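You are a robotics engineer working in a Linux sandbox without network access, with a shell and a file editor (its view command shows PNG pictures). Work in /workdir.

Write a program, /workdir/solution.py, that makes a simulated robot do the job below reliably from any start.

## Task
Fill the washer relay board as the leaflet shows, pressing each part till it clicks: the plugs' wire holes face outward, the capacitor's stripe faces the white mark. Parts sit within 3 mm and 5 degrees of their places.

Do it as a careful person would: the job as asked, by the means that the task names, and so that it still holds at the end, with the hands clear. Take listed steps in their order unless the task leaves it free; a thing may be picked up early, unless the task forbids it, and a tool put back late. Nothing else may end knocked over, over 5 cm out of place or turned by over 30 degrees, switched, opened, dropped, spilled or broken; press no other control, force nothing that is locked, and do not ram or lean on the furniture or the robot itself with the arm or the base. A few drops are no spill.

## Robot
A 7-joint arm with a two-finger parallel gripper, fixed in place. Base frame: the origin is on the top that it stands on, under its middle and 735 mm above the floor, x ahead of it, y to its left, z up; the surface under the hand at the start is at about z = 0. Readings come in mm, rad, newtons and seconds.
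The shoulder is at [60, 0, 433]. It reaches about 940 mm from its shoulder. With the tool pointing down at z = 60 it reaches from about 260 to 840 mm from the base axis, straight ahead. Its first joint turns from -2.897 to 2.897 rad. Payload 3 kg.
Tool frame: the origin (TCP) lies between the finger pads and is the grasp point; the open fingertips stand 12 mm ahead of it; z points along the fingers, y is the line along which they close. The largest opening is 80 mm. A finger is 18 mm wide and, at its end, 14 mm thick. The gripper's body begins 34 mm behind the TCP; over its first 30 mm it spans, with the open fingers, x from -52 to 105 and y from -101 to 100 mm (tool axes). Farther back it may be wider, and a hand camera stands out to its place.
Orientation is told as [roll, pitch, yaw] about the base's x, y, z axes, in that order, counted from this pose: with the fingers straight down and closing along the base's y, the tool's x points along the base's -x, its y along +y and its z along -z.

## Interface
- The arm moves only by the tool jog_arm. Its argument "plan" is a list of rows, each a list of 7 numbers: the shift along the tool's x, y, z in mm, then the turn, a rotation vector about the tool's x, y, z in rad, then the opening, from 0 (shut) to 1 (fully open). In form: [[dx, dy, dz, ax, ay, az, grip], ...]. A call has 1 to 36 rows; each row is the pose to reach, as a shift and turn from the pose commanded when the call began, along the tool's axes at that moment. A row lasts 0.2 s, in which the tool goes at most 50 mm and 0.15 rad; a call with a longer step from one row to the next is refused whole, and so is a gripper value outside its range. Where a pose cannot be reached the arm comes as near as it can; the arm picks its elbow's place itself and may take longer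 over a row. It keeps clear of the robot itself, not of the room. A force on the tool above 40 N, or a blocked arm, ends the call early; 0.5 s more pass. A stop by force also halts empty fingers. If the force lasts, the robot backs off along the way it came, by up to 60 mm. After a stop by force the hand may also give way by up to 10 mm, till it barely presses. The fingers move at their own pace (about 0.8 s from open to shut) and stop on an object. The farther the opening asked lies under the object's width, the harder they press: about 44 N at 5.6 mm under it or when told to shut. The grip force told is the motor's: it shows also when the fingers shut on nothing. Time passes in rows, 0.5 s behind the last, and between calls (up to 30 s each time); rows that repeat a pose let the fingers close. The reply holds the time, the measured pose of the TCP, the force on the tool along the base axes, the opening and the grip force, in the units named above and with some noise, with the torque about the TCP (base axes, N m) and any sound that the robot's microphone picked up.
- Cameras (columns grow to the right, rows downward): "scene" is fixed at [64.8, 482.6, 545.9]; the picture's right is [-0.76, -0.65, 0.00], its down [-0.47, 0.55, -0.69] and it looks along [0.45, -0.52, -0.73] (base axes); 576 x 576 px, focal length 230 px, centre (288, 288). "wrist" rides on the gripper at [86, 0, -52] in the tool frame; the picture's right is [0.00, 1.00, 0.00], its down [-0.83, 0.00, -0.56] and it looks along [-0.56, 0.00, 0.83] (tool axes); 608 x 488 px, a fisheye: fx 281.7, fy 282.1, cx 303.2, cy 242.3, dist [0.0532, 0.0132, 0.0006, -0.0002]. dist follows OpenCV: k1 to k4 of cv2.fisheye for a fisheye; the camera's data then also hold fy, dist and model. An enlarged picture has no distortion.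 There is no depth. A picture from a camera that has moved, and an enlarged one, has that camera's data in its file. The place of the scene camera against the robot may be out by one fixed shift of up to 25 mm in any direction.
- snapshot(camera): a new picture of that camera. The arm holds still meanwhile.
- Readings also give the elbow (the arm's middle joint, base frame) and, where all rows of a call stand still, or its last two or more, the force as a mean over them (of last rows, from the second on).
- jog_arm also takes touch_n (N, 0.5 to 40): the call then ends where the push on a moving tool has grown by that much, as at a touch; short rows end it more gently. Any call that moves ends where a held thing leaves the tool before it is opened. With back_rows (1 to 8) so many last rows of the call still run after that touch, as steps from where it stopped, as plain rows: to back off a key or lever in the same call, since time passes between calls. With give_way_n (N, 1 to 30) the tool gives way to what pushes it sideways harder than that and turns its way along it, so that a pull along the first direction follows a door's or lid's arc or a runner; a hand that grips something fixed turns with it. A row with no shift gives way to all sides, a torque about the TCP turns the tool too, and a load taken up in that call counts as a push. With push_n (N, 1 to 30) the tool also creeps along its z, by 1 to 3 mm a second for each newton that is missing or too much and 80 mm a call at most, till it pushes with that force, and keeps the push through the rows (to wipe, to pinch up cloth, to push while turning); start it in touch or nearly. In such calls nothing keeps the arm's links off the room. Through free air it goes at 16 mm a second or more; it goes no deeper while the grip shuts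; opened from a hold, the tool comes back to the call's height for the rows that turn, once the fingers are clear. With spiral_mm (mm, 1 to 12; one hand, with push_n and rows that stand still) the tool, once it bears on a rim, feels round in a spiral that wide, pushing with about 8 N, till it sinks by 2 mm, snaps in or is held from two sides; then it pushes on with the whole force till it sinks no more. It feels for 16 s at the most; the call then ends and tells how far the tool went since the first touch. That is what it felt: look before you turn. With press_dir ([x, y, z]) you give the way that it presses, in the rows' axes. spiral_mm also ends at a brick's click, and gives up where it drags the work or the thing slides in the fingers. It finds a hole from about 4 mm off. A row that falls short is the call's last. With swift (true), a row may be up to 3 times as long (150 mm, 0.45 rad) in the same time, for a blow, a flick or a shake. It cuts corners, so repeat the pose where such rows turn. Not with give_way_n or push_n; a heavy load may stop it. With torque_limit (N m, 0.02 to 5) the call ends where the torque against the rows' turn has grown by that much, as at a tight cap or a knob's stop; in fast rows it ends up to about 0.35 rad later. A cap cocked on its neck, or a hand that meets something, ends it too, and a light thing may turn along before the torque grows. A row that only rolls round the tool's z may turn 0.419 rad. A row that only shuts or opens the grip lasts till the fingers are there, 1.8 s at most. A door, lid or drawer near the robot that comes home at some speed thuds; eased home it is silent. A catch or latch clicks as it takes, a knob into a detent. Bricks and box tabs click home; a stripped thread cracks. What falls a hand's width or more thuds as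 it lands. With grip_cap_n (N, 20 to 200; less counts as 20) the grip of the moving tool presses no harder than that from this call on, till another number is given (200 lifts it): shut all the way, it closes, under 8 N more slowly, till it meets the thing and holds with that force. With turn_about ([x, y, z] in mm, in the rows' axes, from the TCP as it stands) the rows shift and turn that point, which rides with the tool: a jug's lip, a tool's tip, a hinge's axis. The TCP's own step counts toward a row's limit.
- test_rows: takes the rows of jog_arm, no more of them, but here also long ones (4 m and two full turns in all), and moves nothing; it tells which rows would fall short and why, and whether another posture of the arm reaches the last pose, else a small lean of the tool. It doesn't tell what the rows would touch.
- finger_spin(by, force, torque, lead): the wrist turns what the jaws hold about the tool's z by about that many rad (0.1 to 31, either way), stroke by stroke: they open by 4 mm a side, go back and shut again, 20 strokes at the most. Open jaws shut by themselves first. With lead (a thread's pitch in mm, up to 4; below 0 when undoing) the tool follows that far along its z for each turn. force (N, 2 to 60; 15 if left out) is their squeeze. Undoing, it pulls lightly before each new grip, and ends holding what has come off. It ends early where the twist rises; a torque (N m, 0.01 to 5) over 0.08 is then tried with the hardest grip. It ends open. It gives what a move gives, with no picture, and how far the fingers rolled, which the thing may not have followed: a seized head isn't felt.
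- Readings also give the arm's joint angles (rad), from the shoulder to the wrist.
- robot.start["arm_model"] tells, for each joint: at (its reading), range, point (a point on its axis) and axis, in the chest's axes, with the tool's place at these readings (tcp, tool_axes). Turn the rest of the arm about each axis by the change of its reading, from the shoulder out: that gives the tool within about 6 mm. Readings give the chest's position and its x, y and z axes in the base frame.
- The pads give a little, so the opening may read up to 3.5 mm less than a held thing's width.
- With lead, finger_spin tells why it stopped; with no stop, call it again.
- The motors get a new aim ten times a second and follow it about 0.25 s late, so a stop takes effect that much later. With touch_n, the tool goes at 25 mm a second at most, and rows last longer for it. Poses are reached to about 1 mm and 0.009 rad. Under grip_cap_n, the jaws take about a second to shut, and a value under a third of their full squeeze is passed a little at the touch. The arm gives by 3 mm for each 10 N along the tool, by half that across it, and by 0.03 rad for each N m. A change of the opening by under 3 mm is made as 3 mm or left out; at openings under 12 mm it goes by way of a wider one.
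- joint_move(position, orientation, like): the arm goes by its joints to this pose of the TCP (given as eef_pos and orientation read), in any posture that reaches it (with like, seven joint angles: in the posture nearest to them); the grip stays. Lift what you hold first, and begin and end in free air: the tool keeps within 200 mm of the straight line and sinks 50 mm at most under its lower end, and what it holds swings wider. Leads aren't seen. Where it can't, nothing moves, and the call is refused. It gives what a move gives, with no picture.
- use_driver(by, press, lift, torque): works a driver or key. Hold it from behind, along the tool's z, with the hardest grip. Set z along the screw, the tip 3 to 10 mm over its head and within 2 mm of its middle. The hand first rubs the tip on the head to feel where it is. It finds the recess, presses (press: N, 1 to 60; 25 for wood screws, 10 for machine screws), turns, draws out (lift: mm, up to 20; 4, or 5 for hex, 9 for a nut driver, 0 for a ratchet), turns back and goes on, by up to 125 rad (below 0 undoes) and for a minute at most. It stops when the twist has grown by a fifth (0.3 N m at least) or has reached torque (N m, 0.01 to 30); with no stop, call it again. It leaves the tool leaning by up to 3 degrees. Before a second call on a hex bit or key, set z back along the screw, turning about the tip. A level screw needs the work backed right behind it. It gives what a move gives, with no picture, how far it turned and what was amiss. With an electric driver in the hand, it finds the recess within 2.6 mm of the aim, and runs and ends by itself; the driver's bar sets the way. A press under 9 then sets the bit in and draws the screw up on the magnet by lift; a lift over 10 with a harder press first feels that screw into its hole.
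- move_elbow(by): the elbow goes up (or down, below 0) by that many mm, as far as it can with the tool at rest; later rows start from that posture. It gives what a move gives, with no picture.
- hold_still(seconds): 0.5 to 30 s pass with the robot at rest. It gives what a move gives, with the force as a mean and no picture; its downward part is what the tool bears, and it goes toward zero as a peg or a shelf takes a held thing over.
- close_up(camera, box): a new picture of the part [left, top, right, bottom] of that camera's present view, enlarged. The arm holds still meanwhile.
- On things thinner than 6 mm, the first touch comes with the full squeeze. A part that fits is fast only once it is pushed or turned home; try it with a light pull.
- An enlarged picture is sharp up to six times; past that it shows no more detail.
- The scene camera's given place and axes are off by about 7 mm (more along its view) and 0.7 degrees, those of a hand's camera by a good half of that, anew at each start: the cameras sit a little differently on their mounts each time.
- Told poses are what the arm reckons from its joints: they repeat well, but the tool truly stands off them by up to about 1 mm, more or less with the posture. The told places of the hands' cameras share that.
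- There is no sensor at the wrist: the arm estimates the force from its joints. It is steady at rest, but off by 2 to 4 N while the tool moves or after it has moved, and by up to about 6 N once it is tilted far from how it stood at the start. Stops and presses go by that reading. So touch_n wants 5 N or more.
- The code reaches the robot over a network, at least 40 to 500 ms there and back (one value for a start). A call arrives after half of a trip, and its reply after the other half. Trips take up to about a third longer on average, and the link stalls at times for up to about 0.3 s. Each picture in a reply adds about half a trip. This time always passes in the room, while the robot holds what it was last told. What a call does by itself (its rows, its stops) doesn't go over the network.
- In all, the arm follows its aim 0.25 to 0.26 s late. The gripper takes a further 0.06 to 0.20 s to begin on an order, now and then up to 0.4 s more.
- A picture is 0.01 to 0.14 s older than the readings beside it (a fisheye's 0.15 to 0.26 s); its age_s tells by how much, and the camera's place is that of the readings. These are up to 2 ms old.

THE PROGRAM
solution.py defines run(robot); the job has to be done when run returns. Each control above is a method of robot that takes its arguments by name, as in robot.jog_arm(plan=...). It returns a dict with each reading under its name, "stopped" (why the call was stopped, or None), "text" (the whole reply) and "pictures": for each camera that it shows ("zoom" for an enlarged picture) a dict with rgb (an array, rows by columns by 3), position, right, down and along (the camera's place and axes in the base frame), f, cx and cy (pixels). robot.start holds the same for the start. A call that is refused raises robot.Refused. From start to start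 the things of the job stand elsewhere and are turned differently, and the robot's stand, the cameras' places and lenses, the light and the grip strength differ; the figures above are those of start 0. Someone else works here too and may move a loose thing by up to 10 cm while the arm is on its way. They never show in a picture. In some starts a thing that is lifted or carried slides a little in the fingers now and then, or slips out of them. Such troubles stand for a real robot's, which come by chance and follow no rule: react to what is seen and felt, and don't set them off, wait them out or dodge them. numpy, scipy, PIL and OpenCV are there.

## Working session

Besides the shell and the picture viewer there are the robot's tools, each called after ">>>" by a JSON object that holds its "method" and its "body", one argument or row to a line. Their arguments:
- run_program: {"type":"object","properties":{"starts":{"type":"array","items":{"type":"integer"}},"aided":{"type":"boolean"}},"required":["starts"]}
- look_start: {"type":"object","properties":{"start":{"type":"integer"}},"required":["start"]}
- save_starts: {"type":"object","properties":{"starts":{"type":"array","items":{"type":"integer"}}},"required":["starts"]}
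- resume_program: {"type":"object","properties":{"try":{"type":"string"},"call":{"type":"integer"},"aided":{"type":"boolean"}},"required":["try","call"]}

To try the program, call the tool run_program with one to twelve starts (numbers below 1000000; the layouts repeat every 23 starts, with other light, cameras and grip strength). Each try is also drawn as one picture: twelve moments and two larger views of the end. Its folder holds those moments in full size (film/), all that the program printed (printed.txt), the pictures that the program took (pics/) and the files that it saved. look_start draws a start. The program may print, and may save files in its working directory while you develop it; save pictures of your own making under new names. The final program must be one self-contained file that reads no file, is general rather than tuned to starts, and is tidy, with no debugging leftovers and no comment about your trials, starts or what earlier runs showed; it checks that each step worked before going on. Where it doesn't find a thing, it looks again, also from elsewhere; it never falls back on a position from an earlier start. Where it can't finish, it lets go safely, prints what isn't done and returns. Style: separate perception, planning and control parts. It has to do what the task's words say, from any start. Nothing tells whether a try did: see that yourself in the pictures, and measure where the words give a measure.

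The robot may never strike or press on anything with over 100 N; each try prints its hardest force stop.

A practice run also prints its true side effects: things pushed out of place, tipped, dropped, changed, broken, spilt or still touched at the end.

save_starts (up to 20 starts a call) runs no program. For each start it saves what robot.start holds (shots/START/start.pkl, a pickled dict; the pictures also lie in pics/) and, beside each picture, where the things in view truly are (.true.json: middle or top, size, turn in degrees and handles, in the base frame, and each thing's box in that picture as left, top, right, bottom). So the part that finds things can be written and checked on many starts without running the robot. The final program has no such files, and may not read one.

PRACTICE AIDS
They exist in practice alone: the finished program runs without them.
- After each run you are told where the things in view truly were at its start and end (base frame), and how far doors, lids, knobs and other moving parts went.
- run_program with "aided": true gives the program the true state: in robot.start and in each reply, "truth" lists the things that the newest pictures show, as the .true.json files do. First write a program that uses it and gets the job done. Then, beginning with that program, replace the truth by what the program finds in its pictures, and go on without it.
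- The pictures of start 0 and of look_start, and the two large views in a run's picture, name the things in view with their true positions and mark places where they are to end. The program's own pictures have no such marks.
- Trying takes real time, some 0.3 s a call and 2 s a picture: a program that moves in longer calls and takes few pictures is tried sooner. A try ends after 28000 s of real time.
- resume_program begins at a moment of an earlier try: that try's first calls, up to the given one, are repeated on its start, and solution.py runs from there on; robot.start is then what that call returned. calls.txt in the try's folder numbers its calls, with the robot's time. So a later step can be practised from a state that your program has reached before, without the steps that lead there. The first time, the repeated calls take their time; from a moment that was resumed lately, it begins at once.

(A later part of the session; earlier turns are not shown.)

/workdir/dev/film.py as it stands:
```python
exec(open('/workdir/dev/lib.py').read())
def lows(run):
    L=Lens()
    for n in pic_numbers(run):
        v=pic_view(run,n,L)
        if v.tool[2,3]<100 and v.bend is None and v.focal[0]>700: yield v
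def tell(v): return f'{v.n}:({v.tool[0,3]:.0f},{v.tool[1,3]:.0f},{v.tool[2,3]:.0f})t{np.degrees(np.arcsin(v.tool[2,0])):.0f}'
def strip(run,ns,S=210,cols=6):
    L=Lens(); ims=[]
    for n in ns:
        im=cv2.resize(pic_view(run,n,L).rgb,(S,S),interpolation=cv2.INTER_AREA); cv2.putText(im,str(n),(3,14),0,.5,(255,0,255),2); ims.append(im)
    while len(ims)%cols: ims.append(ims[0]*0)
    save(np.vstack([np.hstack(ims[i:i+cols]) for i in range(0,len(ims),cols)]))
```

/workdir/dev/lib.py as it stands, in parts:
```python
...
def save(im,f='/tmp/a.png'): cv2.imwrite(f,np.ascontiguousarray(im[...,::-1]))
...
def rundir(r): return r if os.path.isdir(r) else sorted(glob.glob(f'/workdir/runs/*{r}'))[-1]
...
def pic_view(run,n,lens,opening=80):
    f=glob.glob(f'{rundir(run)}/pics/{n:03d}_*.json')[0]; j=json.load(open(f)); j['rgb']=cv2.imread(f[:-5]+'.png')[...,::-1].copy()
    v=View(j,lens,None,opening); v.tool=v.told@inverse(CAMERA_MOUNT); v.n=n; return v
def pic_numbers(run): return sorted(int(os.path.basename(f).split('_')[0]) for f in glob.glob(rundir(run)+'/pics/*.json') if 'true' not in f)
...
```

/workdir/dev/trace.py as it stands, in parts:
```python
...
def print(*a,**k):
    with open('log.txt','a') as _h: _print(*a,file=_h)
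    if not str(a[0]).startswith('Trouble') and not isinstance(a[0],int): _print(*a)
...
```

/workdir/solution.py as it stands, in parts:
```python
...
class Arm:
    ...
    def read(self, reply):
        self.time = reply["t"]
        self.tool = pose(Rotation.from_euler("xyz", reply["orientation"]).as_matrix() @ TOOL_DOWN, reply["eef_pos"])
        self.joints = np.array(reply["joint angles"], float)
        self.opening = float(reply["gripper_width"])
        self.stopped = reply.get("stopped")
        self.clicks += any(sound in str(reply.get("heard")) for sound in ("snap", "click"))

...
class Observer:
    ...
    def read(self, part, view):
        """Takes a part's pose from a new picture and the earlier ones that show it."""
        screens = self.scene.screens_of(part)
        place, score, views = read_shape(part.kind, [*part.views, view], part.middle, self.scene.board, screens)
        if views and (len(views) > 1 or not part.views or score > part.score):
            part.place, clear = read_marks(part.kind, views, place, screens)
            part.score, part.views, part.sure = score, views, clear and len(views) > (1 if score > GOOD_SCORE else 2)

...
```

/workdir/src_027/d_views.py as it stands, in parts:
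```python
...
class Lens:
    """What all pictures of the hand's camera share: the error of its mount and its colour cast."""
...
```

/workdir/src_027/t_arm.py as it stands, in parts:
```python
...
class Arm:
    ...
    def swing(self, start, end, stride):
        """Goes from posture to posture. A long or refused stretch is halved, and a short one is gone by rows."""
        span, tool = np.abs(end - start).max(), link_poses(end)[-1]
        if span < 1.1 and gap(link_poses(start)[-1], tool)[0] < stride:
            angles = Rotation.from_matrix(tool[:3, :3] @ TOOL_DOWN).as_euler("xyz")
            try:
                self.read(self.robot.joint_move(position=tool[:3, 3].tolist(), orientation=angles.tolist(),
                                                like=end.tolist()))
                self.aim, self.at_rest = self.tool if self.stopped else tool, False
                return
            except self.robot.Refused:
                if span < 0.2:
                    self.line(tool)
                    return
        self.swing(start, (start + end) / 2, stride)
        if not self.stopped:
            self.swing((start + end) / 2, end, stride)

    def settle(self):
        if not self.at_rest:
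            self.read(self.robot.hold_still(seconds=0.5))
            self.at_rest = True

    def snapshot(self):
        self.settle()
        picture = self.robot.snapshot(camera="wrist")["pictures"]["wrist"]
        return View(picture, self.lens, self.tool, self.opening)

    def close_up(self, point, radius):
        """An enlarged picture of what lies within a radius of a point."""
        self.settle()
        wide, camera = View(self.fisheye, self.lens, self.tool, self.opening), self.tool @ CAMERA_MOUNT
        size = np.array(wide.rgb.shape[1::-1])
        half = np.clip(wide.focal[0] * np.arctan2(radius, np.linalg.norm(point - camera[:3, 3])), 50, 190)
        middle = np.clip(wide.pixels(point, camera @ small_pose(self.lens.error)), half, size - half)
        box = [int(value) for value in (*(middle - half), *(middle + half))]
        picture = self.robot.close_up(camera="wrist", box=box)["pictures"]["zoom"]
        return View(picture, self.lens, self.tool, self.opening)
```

```bash
cd /workdir && export OMP_NUM_THREADS=1 && md5sum solution.py runs/028_start345/solution.py && python3 - <<'E'
s=open('/workdir/dev/t_final.py').read()
new='''R={
335:([(271,53,35,91),(274,5,37,-88),(275,-39,35,91),(276,-87,33,-89),(233,51,33,91),(234,6,33,91),(235,-39,33,-89),(236,-87,30,166),(193,54,31,91),(194,8,32,-89),(195,-36,32,-89),(196,-85,32,-89)],(236,-15,-89)),
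336:([(266,-47,35,90),(268,-95,37,-90),(268,-139,35,90),(268,-188,33,-90),(228,-49,33,91),(228,-139,33,-90),(228,-94,33,90),(228,-187,30,121),(188,-45,31,90),(188,-91,32,-90),(188,-135,32,-90),(188,-184,32,-90)],(230,-115,-90)),
337:([(278,-148,35,-92),(279,-196,37,-91),(278,-240,35,88),(277,-289,33,88),(240,-150,33,89),(239,-195,33,89),(238,-240,33,89),(237,-288,30,-2),(200,-145,31,89),(199,-191,32,-92),(198,-235,32,-91),(197,-284,32,-92)],(240,-216,-91)),
338:([(277,-149,35,-91),(278,-197,37,-91),(277,-241,35,-91),(276,-290,33,-92),(239,-150,33,88),(237,-240,33,89),(238,-195,33,-91),(236,-288,30,84),(199,-145,31,-91),(198,-191,32,-92),(197,-235,32,-92),(196,-284,32,-91)],(240,-216,-91)),
339:([(266,-47,35,90),(268,-95,37,-90),(268,-139,35,90),(268,-188,33,-90),(228,-49,33,90),(228,-94,33,90),(228,-139,33,-90),(228,-187,30,76),(188,-45,31,-90),(188,-91,32,-90),(188,-135,32,-90),(188,-184,32,-90)],(230,-115,-90)),
340:([(266,453,35,-90),(268,405,37,-90),(268,361,35,-90),(268,312,33,90),(228,451,33,90),(228,406,33,90),(228,361,33,-89),(228,313,30,-71),(188,455,31,90),(188,409,32,-90),(188,365,32,-90),(188,316,32,-90)],(230,385,-90)),
341:([(266,-47,35,-90),(268,-95,37,-90),(268,-139,35,90),(268,-188,33,90),(228,-49,33,-90),(228,-94,33,90),(228,-139,33,-91),(228,-187,30,-99),(188,-45,31,-89),(188,-91,32,-90),(188,-135,32,-90),(188,-184,32,-91)],(230,-115,-90)),
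342:([(266,153,35,-90),(268,105,37,-90),(268,61,35,-90),(268,12,33,90),(228,61,33,-90),(228,151,33,90),(228,106,33,-90),(228,13,30,-89),(188,155,31,90),(188,109,32,-90),(188,65,32,-90),(188,16,32,-90)],(230,85,-90)),
343:([(154,224,35,-49),(187,189,37,-49),(217,156,35,131),(249,120,33,-49),(157,164,33,-49),(127,197,33,131),(187,130,33,-49),(218,94,30,-128),(94,174,31,-48),(125,139,32,-49),(154,106,32,-49),(186,70,32,-49)],(172,149,-49)),
344:([(274,251,35,89),(275,203,37,-91),(274,159,35,-91),(273,110,33,89),(235,205,33,89),(236,250,33,89),(234,160,33,-91),(233,112,30,173),(196,254,31,89),(195,208,32,-91),(194,164,32,-91),(193,115,32,-91)],(237,184,-91)),
345:([(207,173,35,-53),(237,135,37,-54),(264,100,35,127),(293,61,33,-53),(178,148,33,126),(205,112,33,127),(231,76,33,127),(260,38,30,-166),(143,128,31,-53),(171,91,32,-53),(197,56,32,-53),(226,16,32,-53)],(219,97,-53)),
}
'''
exec(s[:s.index('R={')]+new+s[s.index('K=['):])
E
cat runs/02[78]_start*/printed.txt | sed -E 's/the (heat sink|fuse carrier|blue plug|cube relay|transformer)/the PART/' | sort | uniq -c | sort -rn | cut -c1-110
echo tries with a slip: $(grep -lE "held thing left|didn't come up|isn't free" runs/02[78]_start*/printed.txt | wc -l)
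grep -ihE "stop|force" runs/028_start33[79]/calls.txt | head -3
python3 - <<'E'
exec(open('/workdir/dev/film.py').read())
for r in ('028_start337','028_start339','028_start338','028_start341'):
    print(r,' '.join(tell(v) for v in lows(r)))
E
```

```text
bfff96fadcb16d8c0546327f0306a525  solution.py
bfff96fadcb16d8c0546327f0306a525  runs/028_start345/solution.py
335 sockets 12 worst 1.3 mm 1 deg | board off its start 6 mm 1 deg
336 sockets 12 worst 1.0 mm 1 deg | board off its start 0 mm 0 deg
337 sockets 12 worst 1.4 mm 1 deg | board off its start 10 mm 1 deg
338 sockets 12 worst 1.3 mm 1 deg | board off its start 10 mm 1 deg
339 sockets 12 worst 1.0 mm 0 deg | board off its start 0 mm 0 deg
340 sockets 12 worst 1.0 mm 1 deg | board off its start 0 mm 0 deg
341 sockets 12 worst 1.0 mm 1 deg | board off its start 0 mm 0 deg
342 sockets 12 worst 1.0 mm 0 deg | board off its start 0 mm 0 deg
343 sockets 12 worst 1.6 mm 1 deg | board off its start 3 mm 4 deg
344 sockets 12 worst 1.3 mm 0 deg | board off its start 7 mm 1 deg
345 sockets 12 worst 1.3 mm 1 deg | board off its start 30 mm 8 deg
     23 The board is filled.
     21 Trouble: the arm didn't get there (the held thing left the tool; the commanded pose is now the measure
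     10 Trouble: the PART isn't as it was.
      6 Trouble: the fingers didn't close on the PART as they should.
      3 Trouble: the place for the PART isn't free.
      2 Trouble: the fingers met something on their way to the PART.
      1 Trouble: there is no way to take the PART.
      1 Trouble: the PART didn't come up.
tries with a slip: 12
028_start337 98:(254,-521,97)t28 107:(241,-502,95)t28 116:(268,-466,96)t28 129:(301,-454,98)t28 136:(286,-354,95)t28 144:(154,-452,94)t28 164:(274,5,96)t28 186:(330,61,97)t29 190:(326,44,99)t-15 195:(347,67,100)t-15 237:(303,-437,56)t-30 252:(26,-411,67)t47 260:(39,-410,95)t28 269:(24,-410,56)t0 283:(268,-196,78)t0 301:(260,72,61)t0 314:(441,-52,71)t0 322:(438,-35,94)t28 331:(442,-53,52)t0 341:(267,-147,81)t0 355:(251,-535,48)t-0 369:(19,-408,58)t0 378:(34,-403,86)t28 382:(7,-389,99)t-15 387:(21,-412,42)t-30 398:(16,-401,60)t47 406:(10,-392,91)t28 416:(19,-406,48)t0 431:(269,-288,78)t0 445:(182,126,59)t28 512:(182,137,64)t47 540:(181,137,64)t47 572:(181,139,63)t47 601:(181,139,63)t47 634:(176,137,54)t47 669:(323,67,42)t-0 679:(412,-22,65)t-0 687:(399,-11,88)t28 691:(389,-30,100)t-15 719:(187,137,55)t47 733:(472,130,67)t47 741:(475,112,92)t28 756:(472,129,55)t-30 768:(469,112,93)t28 783:(471,128,55)t-30 793:(501,93,61)t47 802:(493,81,94)t28 814:(502,96,57)t-30 824:(501,94,60)t47 832:(493,80,93)t28 839:(502,95,52)t0 856:(285,-241,78)t0 870:(279,-56,56)t-0 879:(246,-150,78)t-0 894:(256,98,53)t40 906:(473,129,59)t40 915:(476,113,87)t28 921:(490,100,100)t-15 924:(500,129,100)t-15 932:(477,120,44)t-30 943:(478,119,58)t47 951:(477,110,91)t29 961:(475,124,47)t-0 980:(245,-195,78)t-0 994:(265,-468,53)t42 1008:(43,-371,59)t-31 1016:(63,-370,91)t28 1023:(47,-375,47)t-0 1036:(245,-240,78)t0 1050:(181,-446,50)t-30 1063:(89,-448,59)t47 1071:(79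,-458,90)t28 1079:(83,-440,46)t-12 1094:(206,-146,80)t-12 1109:(417,-22,45)t-30 1120:(435,-25,58)t47 1128:(427,-32,88)t28 1131:(426,-2,100)t-15 1135:(438,-23,42)t-0 1149:(244,-287,78)t-0 1164:(281,-357,51)t-30 1176:(89,-434,61)t47 1184:(94,-428,89)t28 1192:(83,-437,45)t0 1203:(203,-284,78)t-0 1217:(282,16,48)t-0 1227:(411,9,58)t-0 1235:(399,-2,87)t28 1238:(399,28,99)t-15 1244:(422,-13,99)t-15 1248:(393,-7,99)t-15 1255:(413,10,42)t-30 1265:(405,-1,59)t47 1273:(402,-8,89)t28 1284:(409,6,45)t-0 1299:(204,-235,78)t-0 1314:(237,-499,51)t-30 1324:(210,-466,67)t47 1332:(217,-463,98)t28 1342:(201,-469,54)t0 1355:(205,-191,78)t0
028_start339 98:(189,-447,96)t28 109:(199,-429,96)t28 118:(209,-364,95)t28 130:(229,-352,96)t28 137:(182,-312,98)t28 148:(245,-252,96)t28 192:(214,177,98)t28 208:(203,225,97)t28 222:(316,140,88)t28 241:(171,-303,55)t46 251:(44,-315,66)t-31 263:(56,-325,95)t28 274:(47,-312,56)t-0 289:(268,-94,78)t-0 304:(244,155,63)t-12 315:(267,-46,80)t-12 330:(176,-435,48)t-0 340:(50,-398,58)t-0 349:(65,-403,86)t28 355:(53,-421,99)t-15 359:(50,-401,42)t-30 371:(58,-390,61)t47 379:(64,-386,92)t28 389:(54,-395,47)t0 404:(268,-187,78)t0 419:(194,211,54)t28 435:(441,21,68)t28 443:(447,33,88)t28 453:(438,19,45)t-30 463:(439,10,60)t47 472:(438,3,93)t28 483:(440,19,52)t-0 495:(269,-138,78)t0 510:(261,46,56)t0 519:(229,-48,78)t0 531:(260,111,56)t-0 543:(228,-93,78)t-0 560:(247,-352,53)t-30 591:(242,-338,96)t28 603:(243,-355,53)t-30 615:(40,-399,61)t47 623:(32,-399,92)t28 634:(49,-399,47)t-0 649:(229,-138,78)t-0 663:(196,-352,48)t-26 677:(87,-379,60)t47 685:(79,-387,90)t28 696:(83,-371,47)t-30 716:(189,-45,81)t-30 733:(335,136,45)t46 759:(408,76,88)t28 766:(423,71,42)t0 780:(229,-186,78)t0 793:(261,-246,48)t-0 806:(263,-229,95)t28 816:(260,-246,48)t-0 831:(264,-229,96)t28 839:(260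,-245,51)t14 850:(81,-338,61)t14 858:(89,-324,87)t28 861:(58,-330,99)t-15 868:(83,-341,42)t-26 878:(70,-343,59)t47 886:(63,-345,90)t28 898:(77,-340,45)t0 921:(246,-277,98)t28 934:(230,-276,54)t-0 944:(189,-183,79)t-0 958:(198,170,57)t28 969:(380,112,60)t28 977:(393,122,90)t28 990:(380,111,47)t12 1005:(189,-134,80)t12 1018:(217,-434,48)t-0 1026:(200,-369,67)t-0 1034:(212,-358,96)t28 1045:(204,-369,51)t-30 1056:(190,-366,67)t47 1064:(183,-363,99)t28 1074:(197,-367,57)t-30 1092:(188,-90,81)t-30
028_start338 91:(227,-544,97)t28 101:(251,-527,96)t28 107:(255,-499,94)t28 114:(290,-434,96)t28 126:(309,-500,90)t28 133:(293,-549,98)t28 204:(308,-543,54)t-0 218:(80,-440,64)t-0 228:(96,-445,88)t28 238:(82,-442,47)t-26 250:(82,-435,64)t47 258:(90,-421,95)t28 266:(82,-436,56)t-0 280:(268,-196,78)t0 295:(260,72,62)t0 334:(236,68,63)t0 347:(382,38,73)t0 357:(370,49,94)t28 371:(382,38,56)t46 393:(533,177,96)t28 401:(541,165,59)t0 409:(472,98,77)t0 417:(475,114,96)t28 428:(474,99,62)t-30 438:(472,96,61)t47 446:(462,80,94)t28 454:(473,99,53)t0 471:(325,-495,48)t-0 486:(79,-440,64)t0 494:(93,-446,86)t28 497:(87,-418,98)t-15 519:(444,46,94)t28 528:(457,57,52)t-0 542:(283,-151,78)t-0 555:(215,-543,49)t-0 569:(21,-289,58)t0 579:(5,-289,86)t28 585:(-2,-290,98)t-15 589:(18,-289,42)t-30 600:(24,-297,60)t47 608:(19,-308,91)t28 620:(22,-291,48)t-0 634:(280,-291,78)t0 649:(221,9,61)t-0 663:(283,-242,78)t0 676:(281,-58,57)t-0 684:(246,-151,78)t-0 698:(231,110,51)t-0 710:(382,39,65)t-0 740:(401,40,88)t28 752:(283,-431,51)t-0 771:(471,-142,60)t0 779:(483,-131,87)t28 789:(473,-142,45)t-26 800:(465,-133,59)t47 808:(461,-125,91)t28 819:(470,-139,48)t-0 831:(244,-196,79)t0 846:(387,40,44)t-30 857:(385,29,61)t47 865:(391,22,91)t28 875:(384,36,47)t-0 889:(242,-241,78)t0 903:(273,-494,49)t42 916:(190,-433,69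)t-31 925:(205,-424,99)t28 932:(197,-437,55)t-12 946:(206,-146,80)t-12 960:(218,-56,51)t-0 973:(241,-288,78)t-0 989:(83,-437,42)t-26 1004:(81,-451,59)t47 1012:(77,-459,89)t28 1023:(80,-445,45)t0 1033:(201,-285,78)t-0 1047:(222,68,54)t-0 1061:(381,39,68)t-0 1069:(369,49,89)t28 1083:(381,38,45)t0 1097:(203,-235,78)t-0 1112:(270,-527,50)t42 1124:(208,-464,69)t-31 1133:(187,-474,98)t28 1144:(202,-470,54)t-0 1157:(204,-192,78)t-0
028_start341 92:(170,-476,87)t28 96:(166,-451,98)t-15 99:(182,-477,92)t28 106:(185,-372,94)t28 117:(247,-284,95)t28 123:(304,-387,97)t28 133:(328,-430,89)t28 143:(308,84,97)t28 161:(319,134,91)t28 172:(268,160,96)t28 206:(326,-445,44)t-0 222:(19,-399,64)t-0 230:(34,-405,89)t28 245:(18,-399,46)t-26 258:(19,-406,62)t47 267:(17,-421,95)t29 277:(19,-405,56)t-0 292:(269,-96,82)t-0 313:(234,225,67)t14 327:(435,16,85)t14 336:(423,22,93)t28 344:(441,15,52)t0 355:(267,-49,82)t0 371:(196,-473,51)t-30 383:(33,-405,63)t47 391:(38,-400,93)t28 399:(20,-400,57)t-30 409:(23,-401,59)t47 417:(38,-401,92)t28 426:(18,-400,48)t0 440:(268,-189,78)t0 454:(260,173,52)t14 469:(442,17,63)t14 477:(455,28,87)t28 488:(446,17,45)t-30 499:(443,27,61)t47 507:(445,37,93)t28 517:(442,20,52)t0 529:(269,-140,78)t-0 543:(334,129,47)t0 554:(229,-50,78)t0 566:(261,109,56)t-0 577:(228,-95,78)t-0 593:(292,-403,53)t-30 606:(29,-402,60)t47 615:(37,-400,91)t28 624:(21,-400,47)t-0 638:(229,-140,78)t-0 652:(196,-357,49)t-30 663:(68,-345,59)t47 680:(107,-346,85)t28 684:(114,-332,98)t-15 689:(94,-340,40)t-30 713:(69,-410,85)t28 719:(54,-415,98)t-15 724:(80,-425,40)t-30 736:(38,-364,58)t47 744:(34,-358,90)t29 754:(46,-368,47)t-30 775:(189,-45,81)t-30 788:(293,91,51)t-0 802:(228,-188,77)t0 816:(240,-297,51)t-30 826:(248,-346,67)t47 834:(244,-353,98)t28 844:(257,-343,54)t0 857:(188,-184,78)t-0 874:(194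,246,44)t0 887:(382,138,64)t-0 895:(373,124,89)t28 907:(382,138,47)t-30 918:(379,129,58)t47 926:(374,121,89)t28 936:(383,137,46)t12 951:(188,-136,80)t12 967:(156,-469,41)t-26 977:(101,-409,60)t47 985:(98,-417,89)t28 995:(106,-403,48)t-30 1015:(189,-91,80)t-30
```

View /workdir/runs/028_start337/film.png

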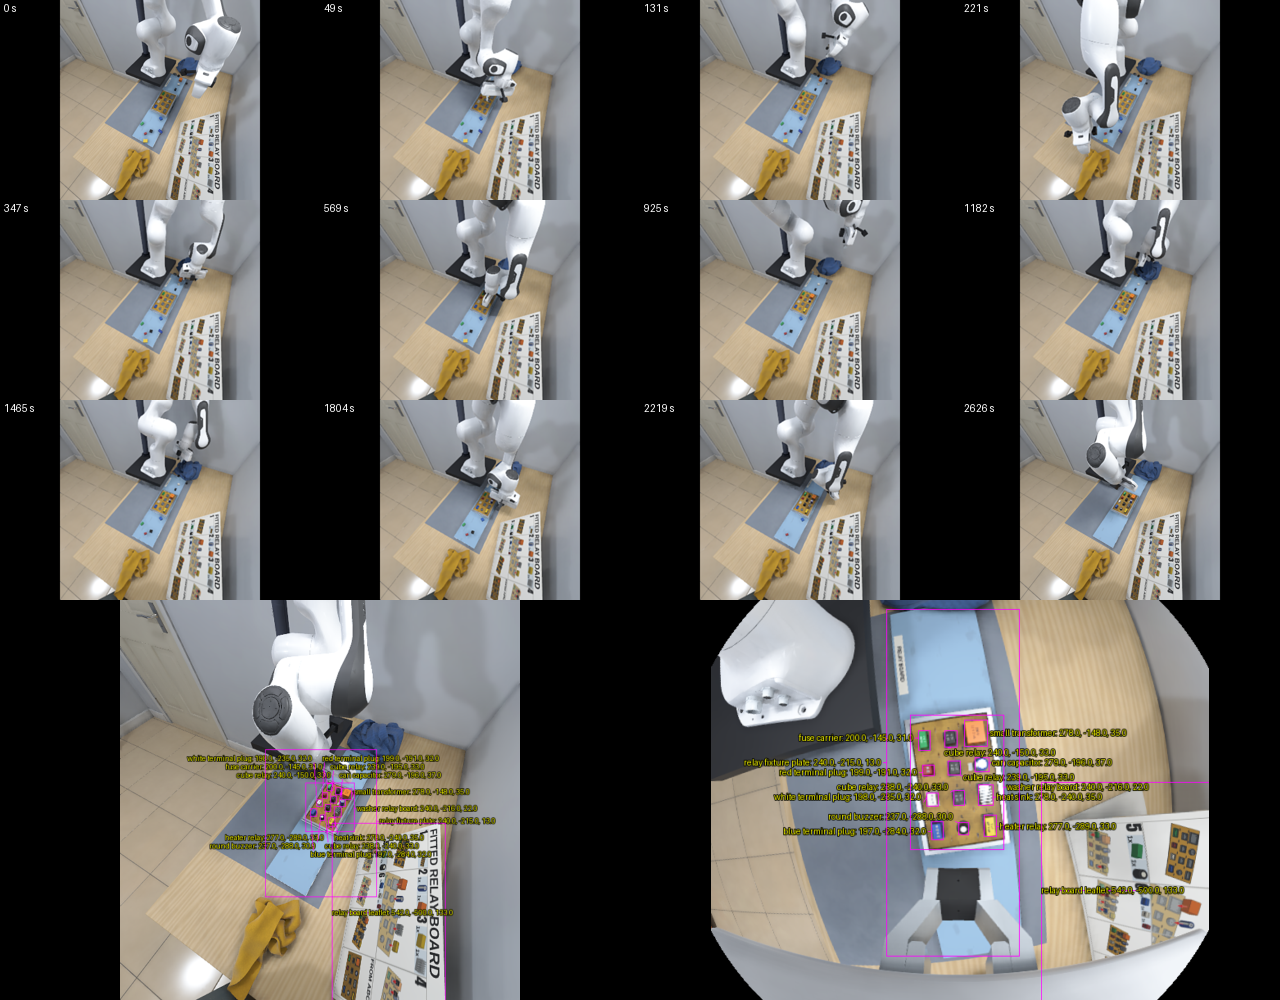

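```bash
cd /workdir && export OMP_NUM_THREADS=1 && python3 - <<'E'
exec(open('/workdir/dev/film.py').read())
def calls(r): return [(int(a[0]),float(a[1]),a[3]) for a in (l.split() for l in open(rundir(r)+'/calls.txt')) if a and a[0].isdigit()]
c={'joint_move':'M','jog_arm':'j','hold_still':'h','close_up':'C','snapshot':'S'}
for r,lo,hi in (('028_start337',440,740),('028_start339',780,935)):
    C=calls(r); out=''
    for (n,t,k),(_,t0,_) in zip(C[1:],C):
        if lo<=n<=hi: out+=(f' [{n}]' if n%20==0 else '')+c[k]+(f'({t-t0:.0f})' if t-t0>4 else '')
    print(r,out)
L=Lens()
def grab(r,n,S=200):
    im=cv2.resize(pic_view(r,n,L).rgb,(S,S),interpolation=cv2.INTER_AREA); cv2.putText(im,f'{r[-3:]}:{n}',(3,16),0,.55,(255,0,255),2); return im
rows=[]
for r,ns in (('028_start337',[445,512,540,572,634,719]),('028_start339',[793,806,816,831,839,850])): rows.append([grab(r,n) for n in ns])
for r,lo,hi in (('028_start338',710,741),('028_start341',663,690)):
    ns=[n for n in pic_numbers(r) if lo<=n<=hi]; print(r,ns); ns=(ns[:4]+ns[-2:]) if len(ns)>6 else ns
    row=[grab(r,n) for n in ns]; rows.append(row+[row[0]*0]*(6-len(row)))
save(np.vstack([np.hstack(x) for x in rows]),'/tmp/tr.png')
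E
```

```text
028_start337  [440]CC(15)C(30)M(25)MMMMhCM(6)MhCj(31)MMMMM [460]hCj(5)jMMMMhCMMMhCM(6)MhCj(25) [480]MMMMMMMhCjjjjjj(5)jMMMM [500]MhCMMMhCM(8)MhCj(31)MMMMMhC [520]j(5)jMMMMhCMMMMMhCM(7)MhCj(30) [540]MMMMMhCjjjjjj(5)jMMMMhC [560]MMMMMhCM(7)MhCj(32)MMMMMhCj(5) [580]jMMMMhCMMMMMhCM(7)MhCj(23)M [600]MjjMMMMhCjjjjMMMMhCj [620]jjjjMhCMMhCjMMMjjjjM [640]hCMMhCMMhCj(21)MMMMMhCjj [660]jjMMMMMMMMhCjjjjjMhC [680]MhCMMMMhCjMMhCjMMMMM [700]MhCMhCM(5)MhCMMMMhCj(4)MMh [720]CjjjjMMMMhCjjjjjMhCM [740]h
028_start339  [780]MhCjjjjMMMMhCjjjjjMh [800]CMhCjMMMMhCjjjjMMMMh [820]CjjjjjMhCMMMMhCjMMhC [840]jjjjMMMMMjMMhCMMhCCC [860]MhCMMMMhCjMMMMhCjjjj [880]MMMhCCjjjjjjjj(4)MMMhCj [900]jjjMMMMMhCjjjjjMhCMM [920]MMhCjMMMMhCjjjjM
028_start338 [710, 718, 724, 725, 726, 727, 728, 730, 731, 732, 733, 734, 735, 736, 737, 740]
028_start341 [663, 672, 676, 677, 680, 684, 689]
```

View /tmp/tr.png

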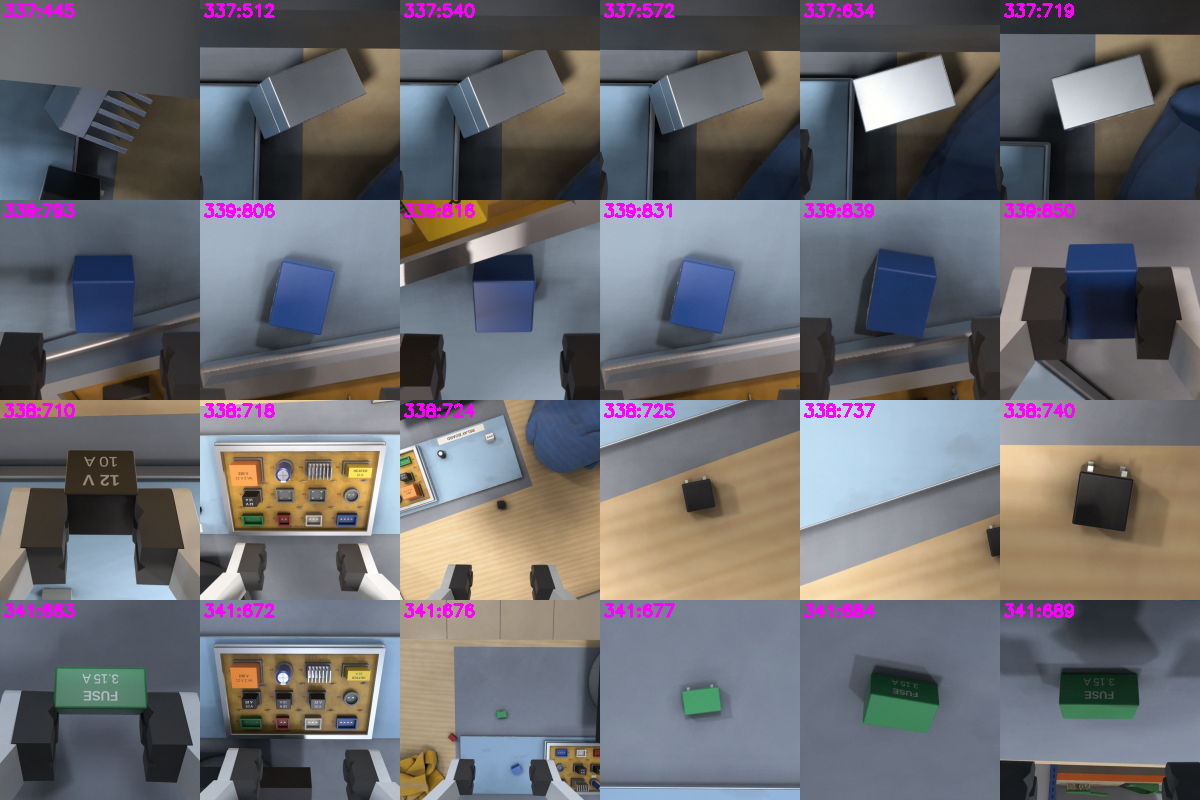

